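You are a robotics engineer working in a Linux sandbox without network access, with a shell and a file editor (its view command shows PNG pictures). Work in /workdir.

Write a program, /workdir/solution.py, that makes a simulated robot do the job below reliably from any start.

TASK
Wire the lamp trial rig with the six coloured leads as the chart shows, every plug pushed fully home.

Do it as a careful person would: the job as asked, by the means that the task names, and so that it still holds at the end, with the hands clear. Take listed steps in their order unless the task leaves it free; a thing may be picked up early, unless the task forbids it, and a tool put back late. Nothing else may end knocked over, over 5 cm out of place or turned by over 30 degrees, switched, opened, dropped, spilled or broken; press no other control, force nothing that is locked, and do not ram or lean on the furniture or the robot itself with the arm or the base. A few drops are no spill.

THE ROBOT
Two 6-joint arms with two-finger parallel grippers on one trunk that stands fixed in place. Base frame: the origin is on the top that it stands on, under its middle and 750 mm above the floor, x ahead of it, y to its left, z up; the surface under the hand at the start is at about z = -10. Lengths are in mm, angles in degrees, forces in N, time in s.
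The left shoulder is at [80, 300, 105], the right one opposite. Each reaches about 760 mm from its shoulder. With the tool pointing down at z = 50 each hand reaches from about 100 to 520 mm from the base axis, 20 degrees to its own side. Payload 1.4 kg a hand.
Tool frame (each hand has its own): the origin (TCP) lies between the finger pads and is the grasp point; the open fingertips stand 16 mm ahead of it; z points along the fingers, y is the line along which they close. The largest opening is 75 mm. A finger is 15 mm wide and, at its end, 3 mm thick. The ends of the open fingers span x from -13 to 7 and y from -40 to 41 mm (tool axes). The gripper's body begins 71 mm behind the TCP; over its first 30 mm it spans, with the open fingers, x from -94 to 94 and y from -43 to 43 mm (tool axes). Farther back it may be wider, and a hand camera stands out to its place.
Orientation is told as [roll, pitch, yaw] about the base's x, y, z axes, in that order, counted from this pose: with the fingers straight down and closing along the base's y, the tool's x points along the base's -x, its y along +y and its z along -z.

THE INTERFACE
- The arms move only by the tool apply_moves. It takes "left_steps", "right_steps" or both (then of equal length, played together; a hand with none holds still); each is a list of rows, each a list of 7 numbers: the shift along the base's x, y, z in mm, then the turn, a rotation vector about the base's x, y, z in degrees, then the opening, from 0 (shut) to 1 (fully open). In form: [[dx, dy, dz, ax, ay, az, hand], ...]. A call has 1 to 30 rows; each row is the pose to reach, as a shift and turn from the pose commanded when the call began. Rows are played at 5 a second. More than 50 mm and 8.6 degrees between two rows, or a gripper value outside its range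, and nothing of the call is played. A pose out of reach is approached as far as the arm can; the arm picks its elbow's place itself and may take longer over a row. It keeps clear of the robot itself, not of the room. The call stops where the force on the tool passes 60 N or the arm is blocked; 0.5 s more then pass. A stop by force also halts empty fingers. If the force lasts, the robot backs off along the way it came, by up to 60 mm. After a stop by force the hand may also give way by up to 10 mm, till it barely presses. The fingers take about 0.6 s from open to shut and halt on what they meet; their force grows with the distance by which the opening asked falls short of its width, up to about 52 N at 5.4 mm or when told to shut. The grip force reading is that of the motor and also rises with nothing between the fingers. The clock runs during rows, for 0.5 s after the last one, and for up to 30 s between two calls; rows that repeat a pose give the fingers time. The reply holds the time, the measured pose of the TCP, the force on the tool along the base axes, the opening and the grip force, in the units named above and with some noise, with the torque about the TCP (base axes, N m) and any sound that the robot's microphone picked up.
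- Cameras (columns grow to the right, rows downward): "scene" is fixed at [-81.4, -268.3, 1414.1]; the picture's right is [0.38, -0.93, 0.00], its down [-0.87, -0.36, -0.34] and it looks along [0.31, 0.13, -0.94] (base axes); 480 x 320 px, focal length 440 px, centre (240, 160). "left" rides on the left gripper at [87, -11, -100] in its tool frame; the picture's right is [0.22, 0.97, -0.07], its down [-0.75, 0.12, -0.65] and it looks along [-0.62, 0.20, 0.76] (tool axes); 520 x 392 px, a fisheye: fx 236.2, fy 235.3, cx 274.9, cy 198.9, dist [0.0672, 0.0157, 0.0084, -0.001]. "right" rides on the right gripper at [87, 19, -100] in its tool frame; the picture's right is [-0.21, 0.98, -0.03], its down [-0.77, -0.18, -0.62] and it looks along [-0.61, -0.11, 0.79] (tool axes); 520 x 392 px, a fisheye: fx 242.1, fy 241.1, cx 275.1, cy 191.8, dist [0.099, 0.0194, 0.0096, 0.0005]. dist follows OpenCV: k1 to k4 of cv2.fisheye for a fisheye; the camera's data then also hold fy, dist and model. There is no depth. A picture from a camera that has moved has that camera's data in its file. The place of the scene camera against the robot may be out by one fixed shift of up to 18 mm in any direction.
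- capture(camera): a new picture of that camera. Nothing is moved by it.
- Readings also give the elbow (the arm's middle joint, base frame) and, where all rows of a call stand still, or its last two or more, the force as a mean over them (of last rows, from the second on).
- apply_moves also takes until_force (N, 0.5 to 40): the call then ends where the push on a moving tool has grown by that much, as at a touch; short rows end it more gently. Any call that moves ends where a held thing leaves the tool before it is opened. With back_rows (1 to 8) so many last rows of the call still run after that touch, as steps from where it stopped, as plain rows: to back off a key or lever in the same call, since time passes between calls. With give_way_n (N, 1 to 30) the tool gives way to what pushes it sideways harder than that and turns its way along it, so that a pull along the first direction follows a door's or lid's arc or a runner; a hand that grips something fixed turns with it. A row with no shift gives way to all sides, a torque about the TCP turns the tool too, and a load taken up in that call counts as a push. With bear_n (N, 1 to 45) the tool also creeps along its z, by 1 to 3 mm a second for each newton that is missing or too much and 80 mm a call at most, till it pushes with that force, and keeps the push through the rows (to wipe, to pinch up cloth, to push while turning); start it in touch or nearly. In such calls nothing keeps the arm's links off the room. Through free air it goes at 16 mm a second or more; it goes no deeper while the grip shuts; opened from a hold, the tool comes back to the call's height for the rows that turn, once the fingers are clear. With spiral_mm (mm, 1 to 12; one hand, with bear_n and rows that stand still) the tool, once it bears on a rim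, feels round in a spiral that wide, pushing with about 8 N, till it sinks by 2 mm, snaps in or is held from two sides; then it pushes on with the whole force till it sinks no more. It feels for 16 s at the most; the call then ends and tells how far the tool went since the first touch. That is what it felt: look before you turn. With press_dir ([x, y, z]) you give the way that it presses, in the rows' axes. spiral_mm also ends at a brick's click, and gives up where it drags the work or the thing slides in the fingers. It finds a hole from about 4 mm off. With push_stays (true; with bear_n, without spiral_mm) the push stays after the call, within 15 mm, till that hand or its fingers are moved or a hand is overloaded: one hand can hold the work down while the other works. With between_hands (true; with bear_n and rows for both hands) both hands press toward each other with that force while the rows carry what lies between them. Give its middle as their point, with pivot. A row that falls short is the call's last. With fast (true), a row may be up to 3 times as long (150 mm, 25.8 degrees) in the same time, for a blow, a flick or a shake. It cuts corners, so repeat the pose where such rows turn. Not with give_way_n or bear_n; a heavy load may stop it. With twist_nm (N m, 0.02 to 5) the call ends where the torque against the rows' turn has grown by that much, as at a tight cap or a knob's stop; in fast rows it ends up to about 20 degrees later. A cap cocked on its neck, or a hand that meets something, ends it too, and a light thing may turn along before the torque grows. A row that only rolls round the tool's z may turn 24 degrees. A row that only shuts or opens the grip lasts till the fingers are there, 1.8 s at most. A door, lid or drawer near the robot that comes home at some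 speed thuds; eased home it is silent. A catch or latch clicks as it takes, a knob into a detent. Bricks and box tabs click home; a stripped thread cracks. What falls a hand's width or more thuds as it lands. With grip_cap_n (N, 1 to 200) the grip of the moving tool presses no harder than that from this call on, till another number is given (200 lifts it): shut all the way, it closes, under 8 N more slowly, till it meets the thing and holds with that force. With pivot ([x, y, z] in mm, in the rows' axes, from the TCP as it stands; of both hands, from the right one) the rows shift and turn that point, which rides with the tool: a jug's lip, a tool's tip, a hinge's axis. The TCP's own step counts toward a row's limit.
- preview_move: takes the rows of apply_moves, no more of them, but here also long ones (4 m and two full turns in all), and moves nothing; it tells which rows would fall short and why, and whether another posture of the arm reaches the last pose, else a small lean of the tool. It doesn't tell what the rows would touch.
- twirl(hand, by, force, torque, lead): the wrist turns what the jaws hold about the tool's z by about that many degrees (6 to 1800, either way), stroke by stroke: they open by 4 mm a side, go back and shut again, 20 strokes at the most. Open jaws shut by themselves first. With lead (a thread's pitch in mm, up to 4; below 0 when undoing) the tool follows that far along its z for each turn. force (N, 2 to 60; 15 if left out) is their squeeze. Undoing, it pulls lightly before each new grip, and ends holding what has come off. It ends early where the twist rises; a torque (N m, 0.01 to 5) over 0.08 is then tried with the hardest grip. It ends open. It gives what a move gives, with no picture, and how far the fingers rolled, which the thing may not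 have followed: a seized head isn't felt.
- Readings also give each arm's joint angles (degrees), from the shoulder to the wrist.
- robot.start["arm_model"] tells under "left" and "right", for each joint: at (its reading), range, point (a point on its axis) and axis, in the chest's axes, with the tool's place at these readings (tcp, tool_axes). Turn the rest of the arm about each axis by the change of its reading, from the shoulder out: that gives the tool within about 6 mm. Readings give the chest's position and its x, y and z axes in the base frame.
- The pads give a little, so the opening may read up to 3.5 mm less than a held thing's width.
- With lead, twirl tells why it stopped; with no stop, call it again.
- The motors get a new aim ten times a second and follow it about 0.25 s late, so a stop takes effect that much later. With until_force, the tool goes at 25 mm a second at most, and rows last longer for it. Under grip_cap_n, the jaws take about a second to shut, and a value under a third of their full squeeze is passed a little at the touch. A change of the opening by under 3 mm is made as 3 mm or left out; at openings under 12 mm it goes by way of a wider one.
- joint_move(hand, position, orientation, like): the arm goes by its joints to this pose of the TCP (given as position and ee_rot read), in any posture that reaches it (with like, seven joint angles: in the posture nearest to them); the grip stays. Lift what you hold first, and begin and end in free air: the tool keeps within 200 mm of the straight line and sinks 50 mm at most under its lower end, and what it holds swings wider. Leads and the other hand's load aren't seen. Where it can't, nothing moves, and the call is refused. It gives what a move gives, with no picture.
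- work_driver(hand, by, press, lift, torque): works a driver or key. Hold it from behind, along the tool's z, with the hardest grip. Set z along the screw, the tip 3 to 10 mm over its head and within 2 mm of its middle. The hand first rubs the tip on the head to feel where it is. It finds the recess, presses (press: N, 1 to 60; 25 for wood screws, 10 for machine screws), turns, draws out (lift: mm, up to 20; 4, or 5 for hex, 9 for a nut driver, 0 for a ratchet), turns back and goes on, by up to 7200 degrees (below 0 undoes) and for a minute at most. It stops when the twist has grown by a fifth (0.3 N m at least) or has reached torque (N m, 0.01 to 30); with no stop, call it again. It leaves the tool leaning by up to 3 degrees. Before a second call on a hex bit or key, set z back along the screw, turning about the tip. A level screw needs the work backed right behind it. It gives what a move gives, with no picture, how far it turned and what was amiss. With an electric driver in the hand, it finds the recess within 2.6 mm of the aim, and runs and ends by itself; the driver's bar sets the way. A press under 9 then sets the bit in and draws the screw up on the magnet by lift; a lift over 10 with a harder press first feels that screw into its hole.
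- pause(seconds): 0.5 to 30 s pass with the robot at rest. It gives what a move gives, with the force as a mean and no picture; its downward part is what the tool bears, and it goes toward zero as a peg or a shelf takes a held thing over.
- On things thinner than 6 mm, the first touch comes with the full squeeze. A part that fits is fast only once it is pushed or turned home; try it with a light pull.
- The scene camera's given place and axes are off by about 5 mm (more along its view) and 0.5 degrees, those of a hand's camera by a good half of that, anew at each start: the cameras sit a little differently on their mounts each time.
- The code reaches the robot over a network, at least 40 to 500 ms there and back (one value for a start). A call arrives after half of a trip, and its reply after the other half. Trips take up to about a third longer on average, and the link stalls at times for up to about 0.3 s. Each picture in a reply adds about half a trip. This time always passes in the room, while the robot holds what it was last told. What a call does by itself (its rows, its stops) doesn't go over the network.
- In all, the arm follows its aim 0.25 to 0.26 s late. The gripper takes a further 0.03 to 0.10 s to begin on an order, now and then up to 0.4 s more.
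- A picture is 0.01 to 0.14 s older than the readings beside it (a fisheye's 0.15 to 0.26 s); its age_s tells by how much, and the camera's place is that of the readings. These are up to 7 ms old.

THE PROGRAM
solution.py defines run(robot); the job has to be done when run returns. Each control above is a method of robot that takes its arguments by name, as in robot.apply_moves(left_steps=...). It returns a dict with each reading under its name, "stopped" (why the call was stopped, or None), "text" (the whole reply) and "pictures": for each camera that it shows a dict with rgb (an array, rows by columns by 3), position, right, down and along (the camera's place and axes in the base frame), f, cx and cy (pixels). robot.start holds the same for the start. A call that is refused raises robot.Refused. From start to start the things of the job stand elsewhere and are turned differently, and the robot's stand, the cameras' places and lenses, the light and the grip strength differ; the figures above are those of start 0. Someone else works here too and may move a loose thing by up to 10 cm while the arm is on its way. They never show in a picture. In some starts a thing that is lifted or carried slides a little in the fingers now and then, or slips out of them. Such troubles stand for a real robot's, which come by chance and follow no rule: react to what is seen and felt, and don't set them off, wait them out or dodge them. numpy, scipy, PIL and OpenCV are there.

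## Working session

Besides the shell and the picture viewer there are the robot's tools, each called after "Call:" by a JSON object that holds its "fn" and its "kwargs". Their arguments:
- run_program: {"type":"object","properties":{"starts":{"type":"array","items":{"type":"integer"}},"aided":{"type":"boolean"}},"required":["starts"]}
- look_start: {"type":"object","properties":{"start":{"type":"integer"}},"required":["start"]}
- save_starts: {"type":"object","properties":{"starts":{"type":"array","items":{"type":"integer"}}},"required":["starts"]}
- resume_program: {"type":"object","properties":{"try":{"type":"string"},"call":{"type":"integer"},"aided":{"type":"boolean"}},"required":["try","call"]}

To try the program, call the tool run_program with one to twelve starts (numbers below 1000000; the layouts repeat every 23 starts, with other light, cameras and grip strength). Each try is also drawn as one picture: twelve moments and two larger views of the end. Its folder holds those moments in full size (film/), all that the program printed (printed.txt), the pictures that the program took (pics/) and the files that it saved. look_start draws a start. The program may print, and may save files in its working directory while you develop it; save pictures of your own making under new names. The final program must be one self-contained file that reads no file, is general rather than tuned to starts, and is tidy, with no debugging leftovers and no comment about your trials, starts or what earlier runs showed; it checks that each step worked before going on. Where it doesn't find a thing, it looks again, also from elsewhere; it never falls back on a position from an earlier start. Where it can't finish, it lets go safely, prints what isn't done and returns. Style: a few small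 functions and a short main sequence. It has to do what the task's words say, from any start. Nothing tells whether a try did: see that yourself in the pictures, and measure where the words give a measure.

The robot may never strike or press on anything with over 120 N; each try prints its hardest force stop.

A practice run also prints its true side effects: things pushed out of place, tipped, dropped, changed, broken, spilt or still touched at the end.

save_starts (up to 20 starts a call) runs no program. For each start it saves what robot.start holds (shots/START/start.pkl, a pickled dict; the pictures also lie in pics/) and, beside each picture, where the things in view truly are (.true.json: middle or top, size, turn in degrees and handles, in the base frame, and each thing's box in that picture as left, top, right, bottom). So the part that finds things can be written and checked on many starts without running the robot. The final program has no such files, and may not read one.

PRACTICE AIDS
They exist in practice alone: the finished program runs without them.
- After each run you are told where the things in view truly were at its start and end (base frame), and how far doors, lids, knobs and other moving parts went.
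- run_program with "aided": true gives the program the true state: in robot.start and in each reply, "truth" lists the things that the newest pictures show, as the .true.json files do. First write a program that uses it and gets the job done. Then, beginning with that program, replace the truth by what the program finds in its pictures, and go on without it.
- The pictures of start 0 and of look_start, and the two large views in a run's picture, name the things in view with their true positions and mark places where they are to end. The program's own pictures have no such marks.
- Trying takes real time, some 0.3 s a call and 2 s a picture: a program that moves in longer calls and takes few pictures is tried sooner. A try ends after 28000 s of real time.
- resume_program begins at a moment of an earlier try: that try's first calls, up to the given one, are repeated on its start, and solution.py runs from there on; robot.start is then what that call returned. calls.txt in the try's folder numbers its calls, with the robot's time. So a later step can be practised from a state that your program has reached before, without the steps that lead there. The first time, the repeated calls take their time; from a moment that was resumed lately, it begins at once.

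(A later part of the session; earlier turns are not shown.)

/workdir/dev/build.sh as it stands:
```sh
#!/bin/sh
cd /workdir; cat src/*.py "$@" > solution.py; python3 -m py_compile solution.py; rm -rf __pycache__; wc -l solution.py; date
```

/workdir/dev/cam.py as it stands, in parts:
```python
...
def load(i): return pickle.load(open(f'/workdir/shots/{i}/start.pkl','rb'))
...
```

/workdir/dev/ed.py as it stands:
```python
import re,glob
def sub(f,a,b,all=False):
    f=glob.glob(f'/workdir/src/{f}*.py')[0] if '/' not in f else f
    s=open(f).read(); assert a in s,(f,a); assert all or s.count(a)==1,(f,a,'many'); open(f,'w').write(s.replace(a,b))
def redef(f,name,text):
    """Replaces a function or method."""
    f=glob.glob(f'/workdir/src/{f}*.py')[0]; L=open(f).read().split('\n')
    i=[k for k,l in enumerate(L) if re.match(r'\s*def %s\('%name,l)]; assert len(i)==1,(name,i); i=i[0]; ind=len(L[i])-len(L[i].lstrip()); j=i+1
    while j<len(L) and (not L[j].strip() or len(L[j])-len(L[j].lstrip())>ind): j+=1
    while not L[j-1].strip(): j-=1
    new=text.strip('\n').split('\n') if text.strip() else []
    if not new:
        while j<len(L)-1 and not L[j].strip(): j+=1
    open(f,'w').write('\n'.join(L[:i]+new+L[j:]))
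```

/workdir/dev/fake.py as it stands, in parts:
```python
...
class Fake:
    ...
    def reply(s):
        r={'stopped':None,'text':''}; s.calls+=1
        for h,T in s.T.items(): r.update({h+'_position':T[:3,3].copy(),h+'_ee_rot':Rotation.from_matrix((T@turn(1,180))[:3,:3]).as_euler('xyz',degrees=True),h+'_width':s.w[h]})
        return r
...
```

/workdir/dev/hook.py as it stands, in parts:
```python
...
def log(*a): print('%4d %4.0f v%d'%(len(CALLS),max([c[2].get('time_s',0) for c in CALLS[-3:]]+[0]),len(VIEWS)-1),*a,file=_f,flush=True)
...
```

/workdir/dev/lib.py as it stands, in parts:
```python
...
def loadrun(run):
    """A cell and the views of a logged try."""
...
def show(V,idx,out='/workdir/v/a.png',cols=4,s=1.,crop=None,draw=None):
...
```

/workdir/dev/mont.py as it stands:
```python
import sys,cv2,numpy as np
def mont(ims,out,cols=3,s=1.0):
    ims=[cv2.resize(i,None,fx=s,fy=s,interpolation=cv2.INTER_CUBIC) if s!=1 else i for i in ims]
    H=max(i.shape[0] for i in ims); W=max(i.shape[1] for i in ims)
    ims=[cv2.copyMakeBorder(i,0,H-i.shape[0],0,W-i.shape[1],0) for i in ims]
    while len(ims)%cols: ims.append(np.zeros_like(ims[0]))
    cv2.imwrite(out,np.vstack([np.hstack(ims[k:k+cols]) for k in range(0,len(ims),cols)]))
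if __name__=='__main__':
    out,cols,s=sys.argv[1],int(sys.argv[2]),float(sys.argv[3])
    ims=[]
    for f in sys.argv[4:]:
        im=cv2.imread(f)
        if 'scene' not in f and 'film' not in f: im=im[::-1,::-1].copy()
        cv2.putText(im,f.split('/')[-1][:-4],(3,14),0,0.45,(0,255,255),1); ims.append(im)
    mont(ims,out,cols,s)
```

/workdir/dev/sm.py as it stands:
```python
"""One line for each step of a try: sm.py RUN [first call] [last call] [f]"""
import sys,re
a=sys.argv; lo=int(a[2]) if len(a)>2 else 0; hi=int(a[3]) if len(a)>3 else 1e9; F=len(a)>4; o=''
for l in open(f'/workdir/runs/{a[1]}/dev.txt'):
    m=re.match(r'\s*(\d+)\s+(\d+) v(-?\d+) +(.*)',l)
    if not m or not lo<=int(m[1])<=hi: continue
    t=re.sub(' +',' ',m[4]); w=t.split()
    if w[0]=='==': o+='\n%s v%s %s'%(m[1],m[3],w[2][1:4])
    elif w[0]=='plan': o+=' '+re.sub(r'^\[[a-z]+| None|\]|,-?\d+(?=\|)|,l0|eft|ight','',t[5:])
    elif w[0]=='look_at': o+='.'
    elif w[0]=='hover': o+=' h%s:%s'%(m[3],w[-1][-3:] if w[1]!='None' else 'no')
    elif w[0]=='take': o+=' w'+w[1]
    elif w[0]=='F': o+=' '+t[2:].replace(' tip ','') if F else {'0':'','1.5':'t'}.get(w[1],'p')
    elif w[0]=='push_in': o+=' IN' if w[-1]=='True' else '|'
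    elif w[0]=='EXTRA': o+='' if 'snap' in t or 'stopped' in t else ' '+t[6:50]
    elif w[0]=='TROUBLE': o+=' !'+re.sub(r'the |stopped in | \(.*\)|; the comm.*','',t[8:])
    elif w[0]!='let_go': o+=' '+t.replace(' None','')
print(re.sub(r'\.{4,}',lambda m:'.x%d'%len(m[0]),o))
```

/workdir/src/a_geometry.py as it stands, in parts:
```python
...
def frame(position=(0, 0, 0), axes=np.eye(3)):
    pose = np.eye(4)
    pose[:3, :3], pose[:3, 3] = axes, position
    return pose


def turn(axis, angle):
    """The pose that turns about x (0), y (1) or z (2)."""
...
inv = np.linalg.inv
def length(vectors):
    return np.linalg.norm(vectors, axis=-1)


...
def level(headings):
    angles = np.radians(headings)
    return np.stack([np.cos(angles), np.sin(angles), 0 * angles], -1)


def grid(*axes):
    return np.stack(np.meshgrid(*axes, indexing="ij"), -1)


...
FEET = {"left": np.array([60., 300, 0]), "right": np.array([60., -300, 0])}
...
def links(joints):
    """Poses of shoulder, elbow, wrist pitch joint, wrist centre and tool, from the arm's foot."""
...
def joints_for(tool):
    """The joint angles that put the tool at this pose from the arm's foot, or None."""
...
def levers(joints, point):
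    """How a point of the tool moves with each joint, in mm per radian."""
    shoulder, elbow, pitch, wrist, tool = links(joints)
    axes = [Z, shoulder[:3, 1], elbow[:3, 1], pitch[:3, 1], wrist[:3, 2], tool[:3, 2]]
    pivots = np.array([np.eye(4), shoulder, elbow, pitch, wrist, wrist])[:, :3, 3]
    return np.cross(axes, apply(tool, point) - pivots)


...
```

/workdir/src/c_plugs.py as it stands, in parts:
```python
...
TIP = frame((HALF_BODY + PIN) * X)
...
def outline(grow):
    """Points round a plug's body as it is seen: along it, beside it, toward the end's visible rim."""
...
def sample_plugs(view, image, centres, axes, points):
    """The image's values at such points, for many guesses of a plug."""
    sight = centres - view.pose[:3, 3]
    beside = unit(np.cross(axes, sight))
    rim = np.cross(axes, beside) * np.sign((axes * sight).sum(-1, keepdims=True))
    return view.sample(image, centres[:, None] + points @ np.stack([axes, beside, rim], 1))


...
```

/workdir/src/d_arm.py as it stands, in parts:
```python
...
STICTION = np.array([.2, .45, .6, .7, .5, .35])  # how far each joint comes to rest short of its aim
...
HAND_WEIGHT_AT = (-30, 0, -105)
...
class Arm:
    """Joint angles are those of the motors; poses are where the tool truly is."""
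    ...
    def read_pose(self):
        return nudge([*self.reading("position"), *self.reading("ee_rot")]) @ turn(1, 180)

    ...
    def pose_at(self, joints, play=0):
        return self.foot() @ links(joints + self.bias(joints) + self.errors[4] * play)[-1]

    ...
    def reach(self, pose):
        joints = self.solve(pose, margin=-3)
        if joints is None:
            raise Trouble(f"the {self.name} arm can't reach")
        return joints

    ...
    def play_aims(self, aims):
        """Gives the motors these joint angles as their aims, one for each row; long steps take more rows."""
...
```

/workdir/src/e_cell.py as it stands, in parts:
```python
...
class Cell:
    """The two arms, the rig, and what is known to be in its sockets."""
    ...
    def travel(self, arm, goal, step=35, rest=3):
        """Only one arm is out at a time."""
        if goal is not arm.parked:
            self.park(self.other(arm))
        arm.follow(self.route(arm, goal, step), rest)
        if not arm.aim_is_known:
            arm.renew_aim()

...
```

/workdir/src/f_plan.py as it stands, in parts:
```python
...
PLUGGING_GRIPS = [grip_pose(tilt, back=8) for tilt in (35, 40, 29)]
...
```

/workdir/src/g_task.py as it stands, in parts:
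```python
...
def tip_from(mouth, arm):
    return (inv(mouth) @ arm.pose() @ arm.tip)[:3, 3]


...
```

```bash
cd /workdir && python3 dev/sm.py 016_start3 447 720 f | cut -c1-900; python3 dev/sm.py 016_start4 150 245 f
```

```text
 h178:no
447 v178 yel (408,-129|58) 0.98 DRIVER 2 r(t40) h179:.94 w12.4 held(0.8,0.0,-0) 0[-20.1 9.3 -1.2] 0[-5.8 0.6 -7.5] 0[-2.9 4.9 -3.2] 0[-4.4 0.4 -2.8] 0[-3.1 1.8 0.9] 8[4.1 4.2 2.1] 16[8.1 6.7 3.1] 24[ 8.2 8.4 -0.3] 32[10.3 6.7 1. ] 42[11.9 7.1 7.2]| 0[1.4 3.7 0.1] 0[2.4 1. 1. ] 8[5.8 3.9 3.7] 16[6.3 4.4 2.3] 24[6.4 4.7 0.9] 32[7.5 3.9 2.8] 42[7.3 4.5 4.4]| 0[ 2.2 4.6 -4.8] 0[ 4. 1. -2.7] 0[ 0.6 -3.2 -2.3] 0[ 0. -0.3 -3.1] 8[-0. 0.1 -2.7]| 0[-0.1 4.3 -0.9] 0[ 0. 1.5 -2.1] 0[-0. 3.2 -1.2] 0[-0. 3.1 -1.1] 8[-0.4 3.3 -1.2]| 0[ 0.1 -0.4 -2.6] 0[-0.1 -2.1 -2.9] 0[ 0.2 -0.5 0.4] 8[ 0.9 0.3 -0.5] 16[ 3.2 0.2 -1.1] 24[ 4.4 0.1 -1.3] 32[ 9.7 -0.7 -0.1] IN
515 v199 yel.x4 (376,-343|-69) 0.95 WARM IN r(t35) h204:.95 w12.4 held(0.0,-1.0,0) 0[-8.7 0.5 2.8] 0[1.2 1.9 0.6] 0[-0.1 -0.8 -0.6] 8[ 2.4 -0.6 0.1] 16[ 3.9 -0.3 0.5] 24[ 9. -0.3 0.6] IN
544 v209 whi (302,-34|69) 0.97 DRIVER 3 r(t35) h210:.96 w12.4 held(0.2,-1.2,0) 0[-13. 1.9 5.2] 0[-1.1 1.7 1. ] 0[-0.2 -0.4 -1.6] 8[ 1.7 -0.4 -0. ] 16[ 3.4 -0.4 0. ] 24[ 4.5 -0.4 0.3] 32[ 9.2 -0.7 0.7] IN
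566 v215 whi. (317,-461|-70) 0.96 AMBER IN r(t35) h217:.91 w12.4 held(0.2,-0.6,1) 0[-12.1 0.5 4.2] 0[0.4 2.1 1.1] 0[0.2 0.5 0.1] 8[1.3 0.7 1.5] 16[ 3.9 -0.1 1.4] 24[ 8.7 -0.1 0.9] IN
589 v222 red (209,-97|75) 0.99 DRIVER 1 r(t35) h223:.96 w12.4 held(0.5,-1.5,-0) 0[-15.6 4.2 5.1] 0[-4.6 -2.2 -1.8] 0[-0.7 1.6 -2.3] 0[-0.5 -0.2 -2.8] 0[-0.4 1. -0.4] 8[1. 1.5 0.9] 16[1.3 1.6 1. ]| 0[-0.9 1.3 -0.3] 0[-0.2 -0.2 2.7] 8[2.1 0.6 4.4] 16[2.3 0.9 5.7] 24[2.3 1. 6.3] 32[3.3 0.6 7.7] 42[4.6 0.6 9.3]| 0[2.9 4. 0.1] 0[ 0. 0. -2.7] 8[-0.4 0.6 -2.7]| 0[-0. 4.9 -0.3] 0[ 0.1 1.6 -1.9] 0[-0. 3.8 -1.1] 0[-0.1 1.6 -2.1] 0[ 0.1 3.1 -1.2] 8[-0.2 4. -1.4]| 0[ 0. -1.4 -5.1] 0[ 0.2 1.9 -1.5] 0[-0. -1.4 -3. ] 0[ 0. -1.9 1.3] 8[ 0.5 -1.2 0.2]| !plug didn't go into DRIVER 1
653 v243 red.. (348,-48|8) 0.99 DRIVER 1 r(t35) h246:.94 w12.4 held(0.2,-1.5,-0) 0[-12. 2.6 6. ] 0[-1.8 -3.4 1.2] 0[-1.1 2.7 1.1] 0[ 0.9 0.1 -0.2] 8[0.8 0.1 0.9]| 0[-0.5 1.6 1. ] 0[ 0.4 -0.5 -0.5] 0[-0.2 -0.7 1. ] 8[ 0.5 -0.4 1.4]| 0[-1.1 0.4 -3.6] 8[ 1.9 0.4 -1.8] 16[ 4.6 -0.2 -0.9] 24[ 5.6 0. -0.8] 32[11.2 -0.9 -0.1] IN
693 v256 red. (211,-370|-110) 1.00 COOL IN r(t35) h258:.95 w12.4 held(0.0,-2.3,0) 0[-9.4 -1.5 2.8] 0[-0.6 -0.3 -0. ] 8[ 1. -0.4 1.1] 16[ 3.5 -0.8 0.5] 24[ 5.3 -0.2 1.3] 32[ 9.5 -0.6 1. ] IN end ['DRIVER IN', 'SUPPLY OUT', 'SURGE IN'] real 1417
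 h50:no
150 v50 pur. (174,-141|-129) 0.98 DRIVER DIM l(t35) h52:.96 w12.6 held(0.5,-2.0,0) 0[-13.1 -1.4 7. ] 0[ 0.3 -2. 7. ] 0[0.3 1.3 2.6] 0[0.1 0.1 0.3] 8[ 1. -0. 1.4] 16[1.1 0. 1.4]| 0[-0.1 1.3 -1.2] 0[-0.1 -0.4 0.8] 8[ 0.5 -1.1 1.1]| 0[ 1.2 -0.6 -1.4] 0[-0. -0.7 -1.2] 0[-0. -0.7 -1.2] 0[-0. -0.7 -1.3] 8[ 0.7 -0.9 0. ]| 0[ 1.9 -0.1 0.3] 0[ 0. -0.3 0.7] 0[-0. -0.3 0.7] 0[-0. -0.3 0.7] 0[ 0. -0.3 0.6] 0[ 0. -0.3 0.6] 0[-0. -0.3 0.6] 0[-0. -0.2 0.6] !pin didn't meet DRIVER DIM
208 v72 pur. (274,-133|-53) 0.92 DRIVER DIM r(t35) h74:no
213 v74 pur. (274,-132|-53) 0.98 DRIVER DIM r(t35) h76:.93 w13.0 held(0.0,-1.5,0) 0[-10.5 1.2 5. ] 0[-0.2 1.3 3.8] 0[ 0.6 -0.3 1.6] 0[-1.8 -1.2 -2.5] 0[-2.6 -0.5 -3.6] 0[-1.8 -2.7 -5.6] 0[-3.4 -3.2 -3.5] 0[-0.1 2.5 4.5] 0[0.9 2.2 3.8] !pin didn't meet DRIVER DIM
```

```bash
cd /workdir && cat > dev/t.py <<'E'
exec(open('/workdir/dev/lib.py').read())
c,V,C=loadrun('016_start3')
show(V,[181,182,183,186,187,189],cols=3,s=1.)
c,V,C=loadrun('016_start4')
show(V,[55,58,60,63,68,79,80,81,83,85],cols=5,s=2.5,crop=(120,130),out='/workdir/v/b.png')
E
python3 dev/t.py
```

```text
(no output)
```

View /workdir/v/a.png

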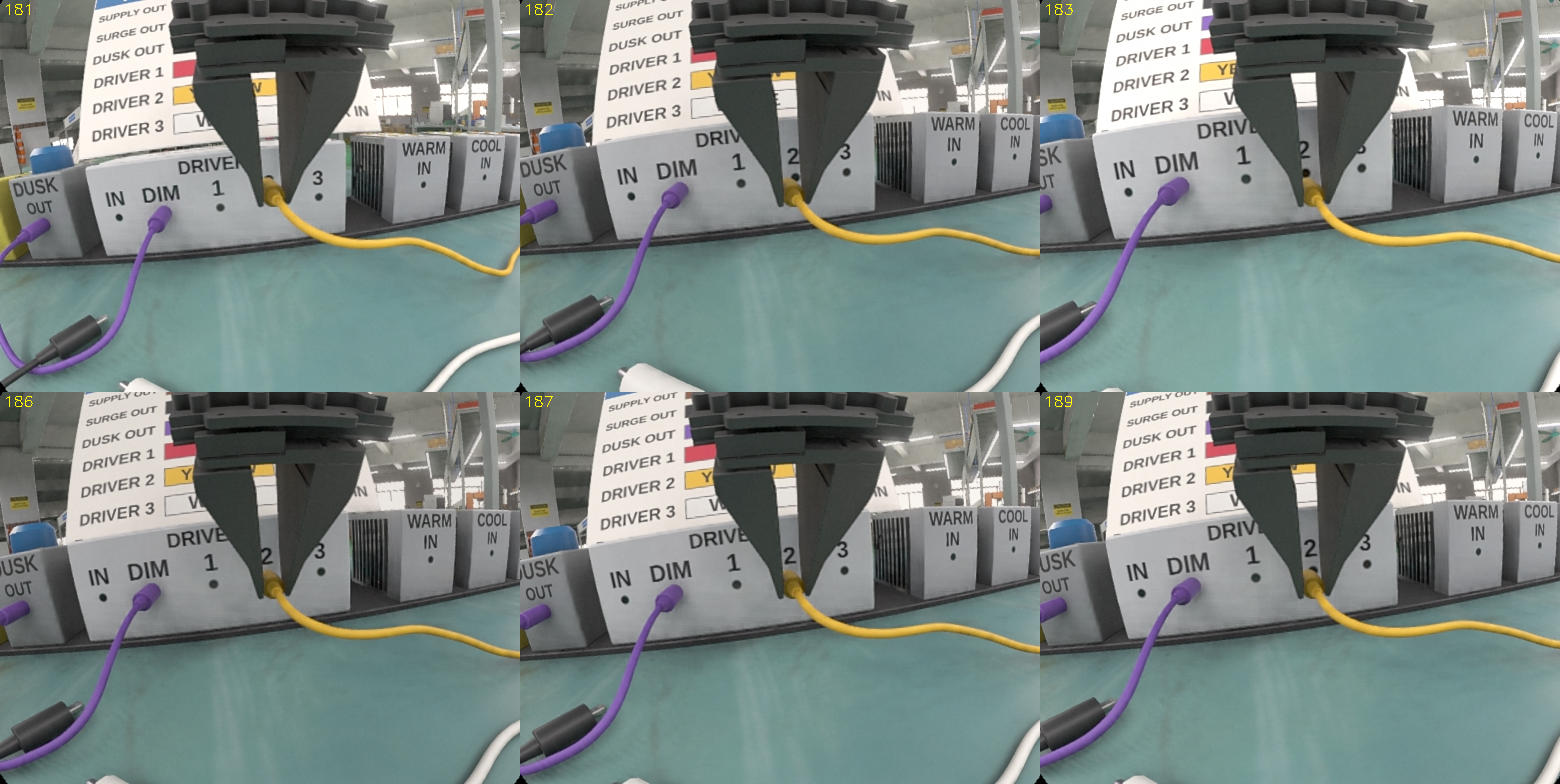

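View /workdir/v/b.png

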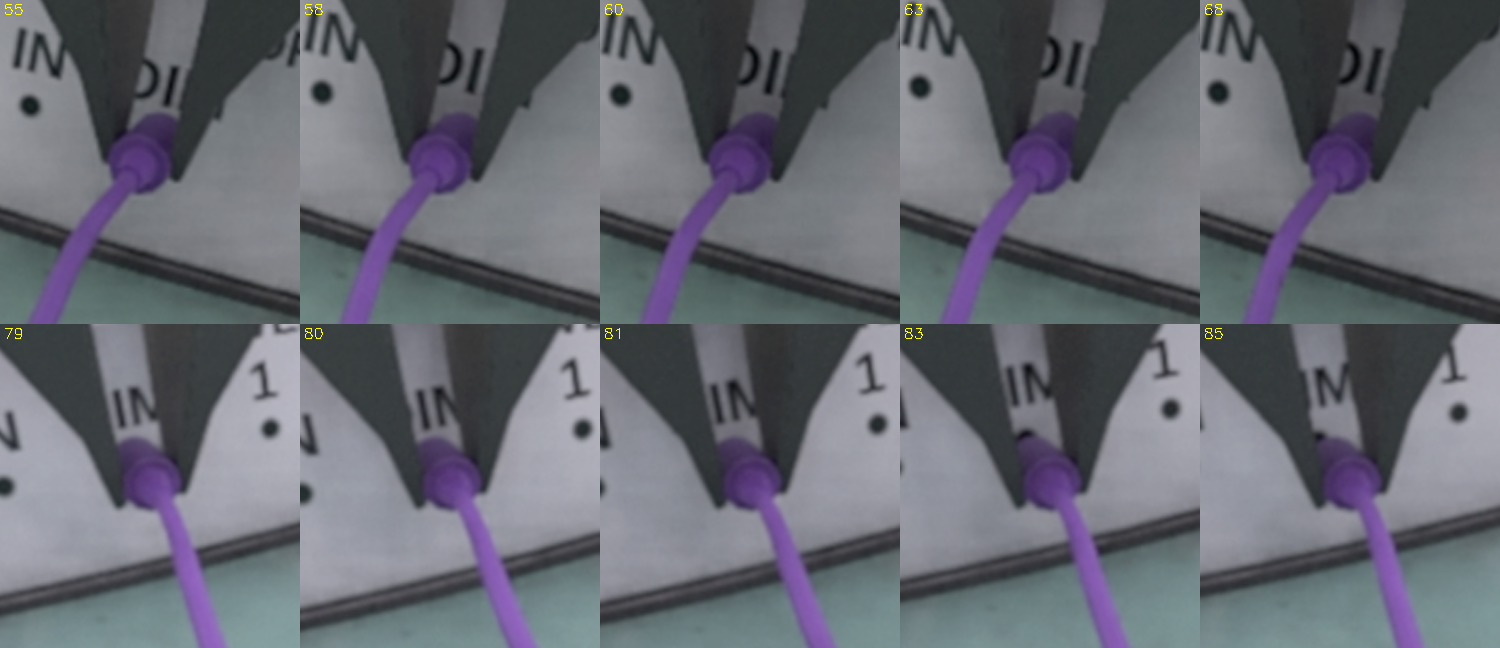

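```bash
cd /workdir && cat > dev/e10.py <<'E'
import pickle,time
def run(robot):
    cell=Cell(robot); a=cell.arms[1]; out={}
    for name,q0 in (('far',np.array([40,40,54,58,-28,44.])),('near',np.array([20,0,110,40,-10,20.]))):
        cell.travel(a,q0); R=[]; t0=time.time()
        for d in np.r_[np.arange(0,3.01,.15),np.arange(3,-3,-.15),np.arange(-3,.01,.3)]:
            a.play_aims([q0+d]); R.append((d,a.joints-q0,a.reply['time_s']))
        print(time.time()-t0,len(R))
        out[name]=R; R=[]
        for per,n,amp in ((1,24,3),(2,28,3),(2,28,2),(1,24,5),(2,16,2.5),(3,27,2.5)):
            for s in (1,-1):
                a.play_aims([q0+3*s]*2)
                k=np.arange(n); w=(1-k/n)*np.where((k//per)%2,1,-1)*amp
                a.play_aims([q0+x*STICTION for x in w]+[q0]); R.append(((per,n,amp,s),a.joints-q0))
        out[name+'d']=R
    pickle.dump(out,open('o.pkl','wb'))
E
dev/build.sh dev/e10.py
```

```text
1075 solution.py
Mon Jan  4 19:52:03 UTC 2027
```

Call:
{"fn": "run_program", "kwargs": {"starts": [3], "aided": true}}

```text
start 3: the program ran to its end; ended at 373 s after 209 calls; force stops 0; side effects: none; picture: runs/017_start3/film.png
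truly, at the start (base frame, mm): brown rig lead middle [390.0, 204.0, -1.0]; brown lead plug middle [332.0, 308.0, 3.0], turned -118.0 degrees; brown lead plug middle [348.0, 75.0, 3.0], turned -31.0 degrees; black rig lead middle [176.0, 189.0, -1.0]; black lead plug middle [203.0, 338.0, 3.0], turned 171.0 degrees; black lead plug middle [153.0, 41.0, 3.0], turned -4.0 degrees; purple rig lead middle [243.0, 140.0, 0.0]; purple lead plug middle [151.0, 252.0, 3.0], turned -120.0 degrees; purple lead plug middle [304.0, 9.0, 2.0], turned 17.0 degrees; red rig lead middle [201.0, -310.0, -1.0]; red lead plug middle [196.0, -109.0, 2.0], turned -18.0 degrees; red lead plug middle [155.0, -504.0, 2.0], turned 146.0 degrees; yellow rig lead middle [377.0, -297.0, -1.0]; yellow lead plug middle [397.0, -152.0, 3.0], turned -33.0 degrees; yellow lead plug middle [384.0, -451.0, 3.0], turned 180.0 degrees; white rig lead middle [285.0, -252.0, -1.0]
truly, at the end (base frame, mm): brown rig lead middle [390.0, 204.0, -1.0]; brown lead plug middle [332.0, 308.0, 3.0], turned -118.0 degrees; brown lead plug middle [348.0, 75.0, 3.0], turned -31.0 degrees; black rig lead middle [176.0, 189.0, -1.0]; black lead plug middle [203.0, 338.0, 3.0], turned 171.0 degrees; black lead plug middle [153.0, 41.0, 3.0], turned -4.0 degrees; purple rig lead middle [243.0, 140.0, 0.0]; purple lead plug middle [151.0, 252.0, 3.0], turned -120.0 degrees; purple lead plug middle [304.0, 9.0, 2.0], turned 17.0 degrees; red rig lead middle [201.0, -310.0, -1.0]; red lead plug middle [196.0, -109.0, 2.0], turned -18.0 degrees; red lead plug middle [155.0, -504.0, 2.0], turned 146.0 degrees; yellow rig lead middle [377.0, -297.0, -1.0]; yellow lead plug middle [397.0, -152.0, 3.0], turned -33.0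 degrees; yellow lead plug middle [384.0, -451.0, 3.0], turned 180.0 degrees; white rig lead middle [285.0, -252.0, -1.0]
41.615822076797485 72
42.81047606468201 72
```

```bash
cd /workdir && cat > dev/t.py <<'E'
exec(open('/workdir/dev/lib.py').read())
o=pickle.load(open('runs/017_start3/o.pkl','rb'))
ims=[]
for n in('far','near'):
    for j in range(6):
        im=np.full((250,250,3),255,np.uint8); P=lambda x,y:(int(125+x*40),int(125-y*40))
        for g in range(-3,4): cv2.line(im,P(g,-3),P(g,3),(220,220,220)); cv2.line(im,P(-3,g),P(3,g),(220,220,220))
        cv2.line(im,P(-3,-3),P(3,3),(150,150,150))
        for d,q,t in o[n]: cv2.circle(im,P(d,q[j]),2,(0,0,200),-1)
        ims.append(im)
    for k,q in o[n+'d']: print(n,k,q)
mont(ims,'v/a.png',6)
print(np.diff([r[2] for r in o['far']])[:10])
E
python3 dev/t.py
```

```text
far (1, 24, 3, 1) [0.01 0.33 0.24 0.03 0.08 0.12]
far (1, 24, 3, -1) [ 0.07 -0.1   0.84 -0.47 -0.06  0.09]
far (2, 28, 3, 1) [-0.04  0.41 -0.06  0.04  0.13  0.06]
far (2, 28, 3, -1) [-0.06  0.07 -0.09  0.15  0.07 -0.08]
far (2, 28, 2, 1) [-0.06  0.85 -0.01  0.15  0.17  0.02]
far (2, 28, 2, -1) [ 0.02  0.23  0.27 -0.11 -0.02 -0.06]
far (1, 24, 5, 1) [-0.04  0.04 -0.57  0.36 -0.38 -0.07]
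far (1, 24, 5, -1) [ 0.12  0.22  0.6   0.26  0.36 -0.03]
far (2, 16, 2.5, 1) [ 0.14  0.44 -0.43  0.38 -0.03  0.2 ]
far (2, 16, 2.5, -1) [ 0.11 -0.16  0.27  0.21 -0.1   0.06]
far (3, 27, 2.5, 1) [ 0.06  0.17 -0.09  0.25  0.03 -0.05]
far (3, 27, 2.5, -1) [ 0.07 -0.27 -0.38  0.49 -0.1  -0.06]
near (1, 24, 3, 1) [ 0.19  0.23  0.43 -0.05 -0.17  0.42]
near (1, 24, 3, -1) [0.16 0.05 0.23 0.27 0.04 0.04]
near (2, 28, 3, 1) [ 0.06  0.05  0.3  -0.14  0.07  0.06]
near (2, 28, 3, -1) [ 0.01 -0.1   0.14  0.07  0.06 -0.01]
near (2, 28, 2, 1) [ 0.01  0.14 -0.32  0.25  0.15  0.15]
near (2, 28, 2, -1) [-0.03  0.06  0.36  0.05 -0.05 -0.05]
near (1, 24, 5, 1) [ 0.08  0.02 -0.31  0.19 -0.26  0.  ]
near (1, 24, 5, -1) [ 0.22 -0.13  0.67  0.49  0.18  0.53]
near (2, 16, 2.5, 1) [ 0.01  0.1  -0.37  0.29 -0.03  0.23]
near (2, 16, 2.5, -1) [ 0.07  0.1  -0.1   0.16 -0.11  0.14]
near (3, 27, 2.5, 1) [-0.03  0.1   0.2  -0.07  0.03 -0.02]
near (3, 27, 2.5, -1) [0.04 0.11 0.05 0.15 0.12 0.06]
[1.  1.  1.  1.  0.9 1.  1.  0.9 1.  1.2]
```

View /workdir/v/a.png

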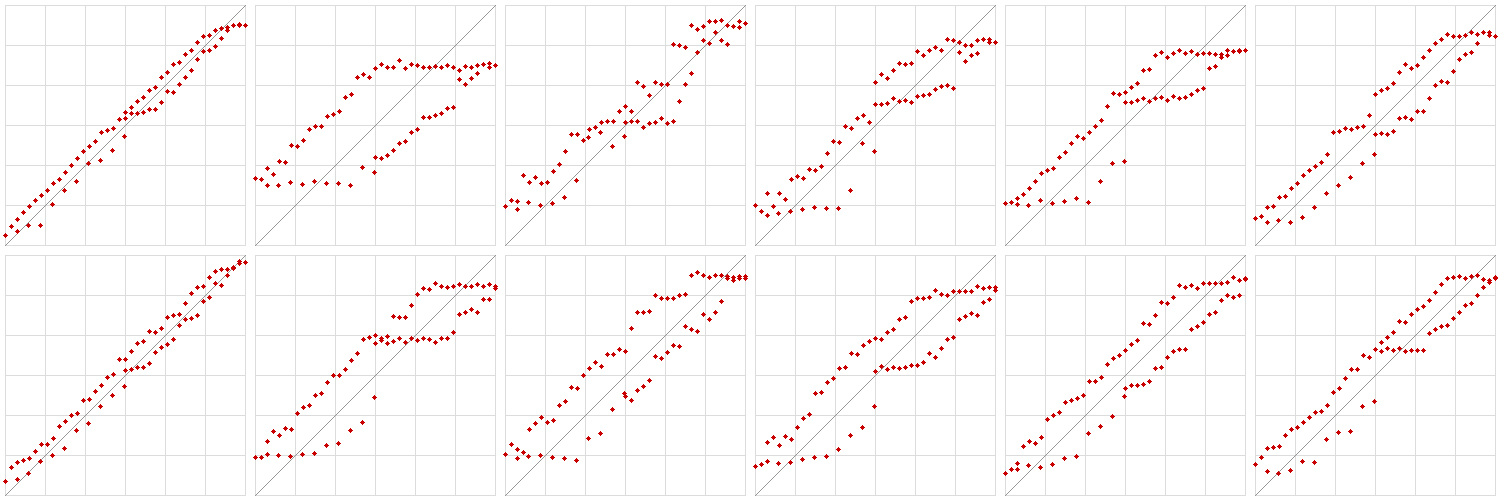

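```bash
cd /workdir && cat > dev/e10.py <<'E'
import pickle,time
def run(robot):
    cell=Cell(robot); a=cell.arms[1]; out={}; rnd=np.random.default_rng(1)
    for name,q0 in (('far',np.array([40,40,54,58,-28,44.])),('mid',np.array([25,15,90,35,-10,15.])),('near',np.array([10,-10,130,25,15,-20.]))):
        a.tip=None; cell.travel(a,q0); a.tip=inv(PLUGGING_GRIPS[0])@TIP; mouth=a.pose_at(q0)@a.tip
        F=np.array([.25,.8+.6*np.sin(np.radians(q0[1]))/.64,.6,.8,.65,.45])
        Q=lambda *p:a.reach(mouth@frame(p)@inv(a.tip))
        for var in 'A B1 B2 B3 C D E'.split():
            R=[]
            for k in range(8):
                o=rnd.uniform(-2,2,2); q=Q(0,*o); dq=q-Q(-12,*o); s=np.sign(dq)
                if var=='A': aims=[Q(d,*o) for d in(-7,-7,-10,-10,-6,-3,0,2,2,2)]
                if var=='B1': aims=[q-dq*t+1.5*F*s*(-1)**i for i,t in enumerate([1,1,1,1,.8,.6,.4,.2,0,0,0,0,0])]+[q]
                if var=='B2': aims=[q-dq*t+w*F*s for t,w in zip([1,1,1,1,.8,.6,.4,.2,0,0,0,0],[-2,-2,1.7,1.7,-1.5,-1.5,1.3,1.3,-1.1,-1.1,.9,.9])]
                if var=='B3': aims=[q-dq*t+w*F*s for t,w in zip([1,1,1,.7,.4,.2,0,0,0,0,0,0],[-2,-2,-2,1,1,1.2,1.2,1.2,-1,-1,.8,.8])]
                if var in'CDE':
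                    b=q-s*(np.maximum(abs(dq),1 if var!='E' else .3)+F); aims=[b]*3+list(np.linspace(b+2*s*F,q+s*F,7 if var=='C' else 4))[1:]+[q+s*F]*2
                a.play_aims(aims); R.append(np.r_[tip_from(mouth,a)-(0,*o),a.joints-q])
            out[name,var]=np.array(R)
    pickle.dump(out,open('o.pkl','wb'))
E
dev/build.sh dev/e10.py
```

```text
1079 solution.py
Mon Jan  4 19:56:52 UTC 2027
```

Call:
{"fn": "run_program", "kwargs": {"starts": [3], "aided": true}}

```text
start 3: the program ran to its end; ended at 515 s after 174 calls; force stops 0; side effects: none; picture: runs/018_start3/film.png
truly, at the start (base frame, mm): brown rig lead middle [390.0, 204.0, -1.0]; brown lead plug middle [332.0, 308.0, 3.0], turned -118.0 degrees; brown lead plug middle [348.0, 75.0, 3.0], turned -31.0 degrees; black rig lead middle [176.0, 189.0, -1.0]; black lead plug middle [203.0, 338.0, 3.0], turned 171.0 degrees; black lead plug middle [153.0, 41.0, 3.0], turned -4.0 degrees; purple rig lead middle [243.0, 140.0, 0.0]; purple lead plug middle [151.0, 252.0, 3.0], turned -120.0 degrees; purple lead plug middle [304.0, 9.0, 2.0], turned 17.0 degrees; red rig lead middle [201.0, -310.0, -1.0]; red lead plug middle [196.0, -109.0, 2.0], turned -18.0 degrees; red lead plug middle [155.0, -504.0, 2.0], turned 146.0 degrees; yellow rig lead middle [377.0, -297.0, -1.0]; yellow lead plug middle [397.0, -152.0, 3.0], turned -33.0 degrees; yellow lead plug middle [384.0, -451.0, 3.0], turned 180.0 degrees; white rig lead middle [285.0, -252.0, -1.0]
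truly, at the end (base frame, mm): brown rig lead middle [390.0, 204.0, -1.0]; brown lead plug middle [332.0, 308.0, 3.0], turned -118.0 degrees; brown lead plug middle [348.0, 75.0, 3.0], turned -31.0 degrees; black rig lead middle [176.0, 189.0, -1.0]; black lead plug middle [203.0, 338.0, 3.0], turned 171.0 degrees; black lead plug middle [153.0, 41.0, 3.0], turned -4.0 degrees; purple rig lead middle [243.0, 140.0, 0.0]; purple lead plug middle [151.0, 252.0, 3.0], turned -120.0 degrees; purple lead plug middle [304.0, 9.0, 2.0], turned 17.0 degrees; red rig lead middle [201.0, -310.0, -1.0]; red lead plug middle [196.0, -109.0, 2.0], turned -18.0 degrees; red lead plug middle [155.0, -504.0, 2.0], turned 146.0 degrees; yellow rig lead middle [377.0, -297.0, -1.0]; yellow lead plug middle [397.0, -152.0, 3.0], turned -33.0 degrees; yellow lead plug middle [384.0, -451.0, 3.0], turned 180.0 degrees; white rig lead middle [285.0, -252.0, -1.0]
```

```bash
cd /workdir && cat > dev/t.py <<'E'
exec(open('/workdir/dev/lib.py').read())
o=pickle.load(open('runs/018_start3/o.pkl','rb'))
for k,R in o.items(): print(*k,R[:,:3].mean(0).round(1),R[:,:3].std(0).round(1),R[:,3:].mean(0).round(1),R[:,3:].std(0))
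E
python3 dev/t.py
```

```text
far A [-2.   0.8  2.6] [1.  1.  2.3] [ 0.1 -0.5  0.3  0.   0.2  0.4] [0.05 0.19 0.21 0.2  0.04 0.04]
far B1 [-0.5  0.6  0. ] [0.9 1.3 1.2] [ 0.1 -0.   0.1 -0.1 -0.1  0.3] [0.1  0.28 0.42 0.22 0.03 0.12]
far B2 [-2.  -1.2 -2.6] [0.8 1.3 1.5] [ 0.1 -0.2  0.7 -0.1 -0.1  0.4] [0.1  0.27 0.6  0.26 0.08 0.16]
far B3 [-1.3 -0.3 -3.8] [0.5 0.6 1.3] [ 0.1  0.2  0.4 -0.1  0.   0.1] [0.05 0.23 0.34 0.26 0.12 0.07]
far C [-1.8 -0.6 -4.2] [0.3 0.4 0.3] [ 0.2  0.2  0.6 -0.1 -0.3  0.2] [0.04 0.17 0.29 0.27 0.13 0.13]
far D [-1.5 -1.1 -4.3] [0.6 0.5 0.7] [ 0.1  0.2  0.5 -0.  -0.2  0.2] [0.09 0.22 0.33 0.27 0.1  0.13]
far E [-1.3 -0.6 -4. ] [0.4 0.5 0.5] [ 0.   0.1  0.6 -0.2  0.   0.1] [0.08 0.17 0.36 0.24 0.14 0.12]
mid A [-2.9 -0.2  0.4] [1.1 0.7 0.7] [ 0.1 -0.6  0.6  0.  -0.1  0.3] [0.09 0.07 0.15 0.19 0.08 0.09]
mid B1 [-2.9  0.3 -1.9] [1.2 0.3 1.7] [ 0.1 -0.3  0.6 -0.   0.   0.3] [0.08 0.14 0.17 0.14 0.06 0.1 ]
mid B2 [-2.3  0.6 -2.7] [0.9 0.8 0.7] [ 0.1 -0.1  0.5 -0.  -0.   0.4] [0.09 0.25 0.38 0.18 0.1  0.11]
mid B3 [-2.5  0.4 -4.1] [0.3 0.3 0.8] [ 0.1  0.1  0.6 -0.1  0.1  0.2] [0.05 0.06 0.15 0.19 0.12 0.11]
mid C [-2.8  0.4 -3.6] [1.  0.3 0.8] [ 0.2 -0.   0.6 -0.1 -0.2  0.3] [0.06 0.15 0.28 0.12 0.09 0.15]
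mid D [-2.5  0.2 -3.6] [0.8 0.5 0.6] [ 0.1  0.   0.6 -0.1 -0.   0.3] [0.07 0.14 0.27 0.14 0.17 0.16]
mid E [-2.5  0.4 -3.9] [0.8 0.6 0.7] [ 0.1  0.   0.6 -0.1  0.   0.2] [0.07 0.1  0.22 0.16 0.16 0.11]
near A [-4.7  1.6 -3.6] [1.2 0.7 0.8] [-0.  -0.4  0.8  0.2 -0.1 -0. ] [0.1  0.12 0.12 0.34 0.19 0.14]
near B1 [-4.3  2.3 -3.5] [0.6 0.6 0.5] [ 0.  -0.2  0.6  0.4  0.1 -0.1] [0.09 0.13 0.16 0.16 0.05 0.05]
near B2 [-3.7  1.6 -3.5] [0.6 0.6 0.7] [-0.  -0.1  0.5  0.3  0.1 -0.2] [0.12 0.19 0.22 0.24 0.1  0.16]
near B3 [-2.2  1.3 -2.9] [0.7 0.3 0.6] [ 0.1  0.1  0.3  0.1 -0.1  0. ] [0.07 0.09 0.1  0.06 0.07 0.08]
near C [-2.9  1.1 -3.2] [0.4 0.4 0.3] [-0.1  0.1  0.3  0.4  0.1 -0.1] [0.07 0.1  0.13 0.06 0.09 0.1 ]
near D [-2.7  0.6 -3. ] [0.4 0.6 0.3] [-0.1  0.1  0.3  0.2  0.  -0.1] [0.12 0.11 0.16 0.16 0.1  0.11]
near E [-2.5  0.9 -3. ] [0.3 0.2 0.5] [ 0.   0.1  0.3  0.2 -0.  -0.1] [0.13 0.05 0.11 0.16 0.23 0.19]
```

```bash
cd /workdir && cat > dev/t.py <<'E'
exec(open('/workdir/dev/lib.py').read())
ALL=[]
for run in ['015_start%d'%k for k in (1,2,5,6)]+['016_start3','016_start4','014_start0']:
    D=pickle.load(open(f'runs/{run}/log.pkl','rb'))
    for name in FEET:
        a=Arm(type('R',(),dict(start=D['start'])),name); aim=a.aim; R=[]; last=a.joints
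        for n,kw,r in D['calls'][:53]:
            if n=='joint_move' and kw['hand']==name: aim=last
            if n=='apply_moves' and name+'_steps' in kw:
                T=links(aim)[-1]; rows=np.array(kw[name+'_steps'])
                aims=np.array([joints_for(frame(T[:3,3]+w[:3],Rotation.from_rotvec(w[3:6],degrees=True).as_matrix()@T[:3,:3])) for w in rows]); aim=aims[-1]
                a.reply=r; last=q=joints_for(frame(-FEET[name])@a.read_pose())
                if len(rows)>7: R.append((q-aim,aims[-1]-aims[-7],abs(levers(q,HAND_WEIGHT_AT)[:,2])/1000))
        R=np.array(R[1:]); ALL.append(R); o=[]
        for j in range(6):
            k=abs(R[:,1,j])>1.5; A=np.c_[np.ones(k.sum()),-np.sign(R[k,1,j])]; o.append(np.linalg.lstsq(A,R[k,0,j],rcond=None)[0])
        print(run,name,*np.array(o).T)
R=np.vstack(ALL)
for j in range(6):
    k=abs(R[:,1,j])>1.5; s=-np.sign(R[k,1,j]); L=R[k,2,j]; A=np.c_[np.ones(k.sum()),L,s,s*L]; x=np.linalg.lstsq(A,R[k,0,j],rcond=None)[0]; print(j,x,L.mean().round(2),(A@x-R[k,0,j]).std().round(2))
E
python3 dev/t.py
```

```text
015_start1 left [ 0.02 -0.37  0.5  -0.12 -0.03 -0.04] [0.23 0.89 1.25 0.66 0.84 0.59]
015_start1 right [ 0.06 -0.16  0.17 -0.03  0.11  0.06] [0.31 0.91 1.22 0.7  0.65 0.8 ]
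015_start2 left [-0.11 -0.15  0.26  0.01 -0.01 -0.08] [0.14 0.73 0.68 0.64 0.66 0.41]
015_start2 right [ 0.03 -0.17  0.07  0.24 -0.06  0.03] [0.15 0.73 0.94 0.91 0.55 0.38]
015_start5 left [-0.05 -0.09  0.03  0.09  0.03  0.03] [0.29 0.92 0.85 0.68 0.72 0.75]
015_start5 right [ 0.05 -0.21  0.22 -0.02  0.03  0.01] [0.16 0.78 0.95 0.6  0.75 0.49]
015_start6 left [-0.07 -0.16  0.24  0.08  0.03 -0.16] [0.4  0.92 1.01 0.81 0.78 0.63]
015_start6 right [-0.03 -0.27  0.29 -0.12 -0.01 -0.07] [0.14 0.57 0.94 0.7  0.78 0.67]
016_start3 left [-0.01 -0.25  0.27 -0.11 -0.03  0.02] [0.33 0.64 0.65 0.46 0.75 0.79]
016_start3 right [-0.1  -0.29  0.09  0.11  0.04 -0.09] [0.06 0.5  0.87 0.49 0.78 0.55]
016_start4 left [-0.03 -0.2   0.21  0.02  0.03 -0.03] [0.17 0.69 0.93 0.65 0.56 0.61]
016_start4 right [ 0.12 -0.21  0.04  0.07 -0.08  0.1 ] [0.27 0.66 0.8  0.6  0.8  0.59]
014_start0 left [ 0.05 -0.15  0.26  0.04  0.01  0.01] [0.35 0.85 1.1  0.83 0.87 0.63]
014_start0 right [ 0.14 -0.03 -0.16  0.26 -0.07  0.17] [0.29 0.78 0.97 0.59 0.79 0.58]
0 [0.01 0.   0.24 0.  ] 0.0 0.27
1 [-0.11  0.5  -0.    3.  ] 0.28 0.32
2 [ 0.23 -0.15  0.49  1.6 ] 0.27 0.49
3 [-0.02  1.09  0.57  3.11] 0.02 0.35
4 [ 0.04 -2.96  0.63  9.82] 0.01 0.2
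5 [ -0.06 830.65   0.57 585.43] 0.0 0.27
```

```bash
cd /workdir && grep -h -o "'heard': '[^']*'" runs/*/dev.txt | sort | uniq -c; grep -n "pop" runs/*/dev.txt | cut -c1-200; python3 - <<'E'
import sys; sys.path.insert(0,'dev')
from ed import *
redef('c','fit_lying_plug','''
def fit_lying_plug(view, image, colour, ground, centre):
    """The pose, near centre and at its height, at which a plug of this colour best explains the image."""
    likeness = 1 / (1 + ((length(image - colour) + .02) / (length(image - ground) + .02)) ** 4)
    parts = [(outline(-1.2), .6), (outline(-4), .4), (outline(1.2), -.6), (outline(3.5), -.4),
             (np.outer([-18, -22, -26, -30, -34], X), .3), (np.outer([20, 25, 29, 33], X), -.3)]
    points = np.vstack([part for part, _ in parts])
    weights = np.concatenate([np.full(len(part), weight / len(part) / 1.3) for part, weight in parts])
    best = np.array([[*centre, 0]])
    for shifts, turns, kept in ((np.arange(-14, 15, 2), np.arange(-180, 180, 15), 16),
                                (np.arange(-2, 2.1, 1), np.arange(-8, 9, 4), 3),
                                (np.arange(-.6, .7, .3), np.arange(-2, 3), 1)):
        guesses = (best[:, None] + grid(shifts, shifts, [0], turns).reshape(-1, 4)).reshape(-1, 4)
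        scores = sample_plugs(view, likeness, guesses[:, :3], level(guesses[:, 3]), points) @ weights
        best = guesses[np.argsort(-scores)[:kept]]
    return frame(best[0, :3]) @ turn(2, best[0, 3]), scores.max()
''')
E
python3 dev/t_why.py 016_start3 28 30 128 130; python3 dev/t_why.py 016_start4 48 50 74 | grep purple; cat > dev/t.py <<'E'
exec(open('/workdir/dev/lib.py').read())
c,V,C=loadrun('016_start4')
show(V,[106,107,177,179],cols=2,s=1.2)
E
python3 dev/t.py
```

```text
      3 'heard': 'pop'
     54 'heard': 'snap'
      1 'heard': 'thud'
runs/015_start3/dev.txt:20:  90  199 v33 EXTRA {'heard': 'pop'} None
runs/015_start3/dev.txt:37: 123  247 v43 EXTRA {'heard': 'pop'} None
runs/015_start3/dev.txt:59: 165  307 v57 EXTRA {'heard': 'pop'} None
view 28
  [320.   492.     6.76] [323.7  493.6    6.76] -148 0.47 None [-0.04  0.13 -0.13] [321.3  490.6    6.76] -138 0.58
  [332.   554.     6.76] [328.7  561.     6.76] 114 0.92 brown [-0.19  0.87 -1.02] [328.4  561.3    6.76] 114 0.93
view 30
  [320.   492.     6.76] [324.7  493.     6.76] -142 0.47 None [-0.04  0.14 -0.15] [324.7  493.     6.76] -142 0.52
  [332.   554.     6.76] [330.3  559.     6.76] 114 0.93 brown [-0.18  0.87 -1.05] [330.3  559.     6.76] 114 0.94
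view 128
  [326.    30.     6.76] [339.3   25.7    6.76] -29 0.83 black [-0.34  0.28 -0.53] [339.3   25.7    6.76] -29 0.85
view 130
  [326.    32.     6.76] [339.6   27.7    6.76] -29 0.84 black [-0.34  0.27 -0.51] [339.6   27.7    6.76] -29 0.85
  [336.    72.     6.76] [351.    77.     6.76] 31 0.50 None [ 0.02 -0.01 -0.17] [367.3   90.6    6.76] -138 0.43
  [ 180.  -136.     4.4] [ 176.4 -139.6    4.4] -130 0.95 purple [-0.03 -0.78 -0.86] [ 176.4 -139.6    4.4] -130 0.95
  [ 180.  -134.     4.4] [ 176.  -138.7    4.4] -131 0.96 purple [-0.03 -0.76 -0.85] [ 176.  -139.     4.4] -131 0.96
  [ 272.  -130.     4.4] [ 273.3 -132.3    4.4] -52 0.93 purple [-0.09 -0.86 -1.08] [ 273.3 -132.3    4.4] -52 0.93
```

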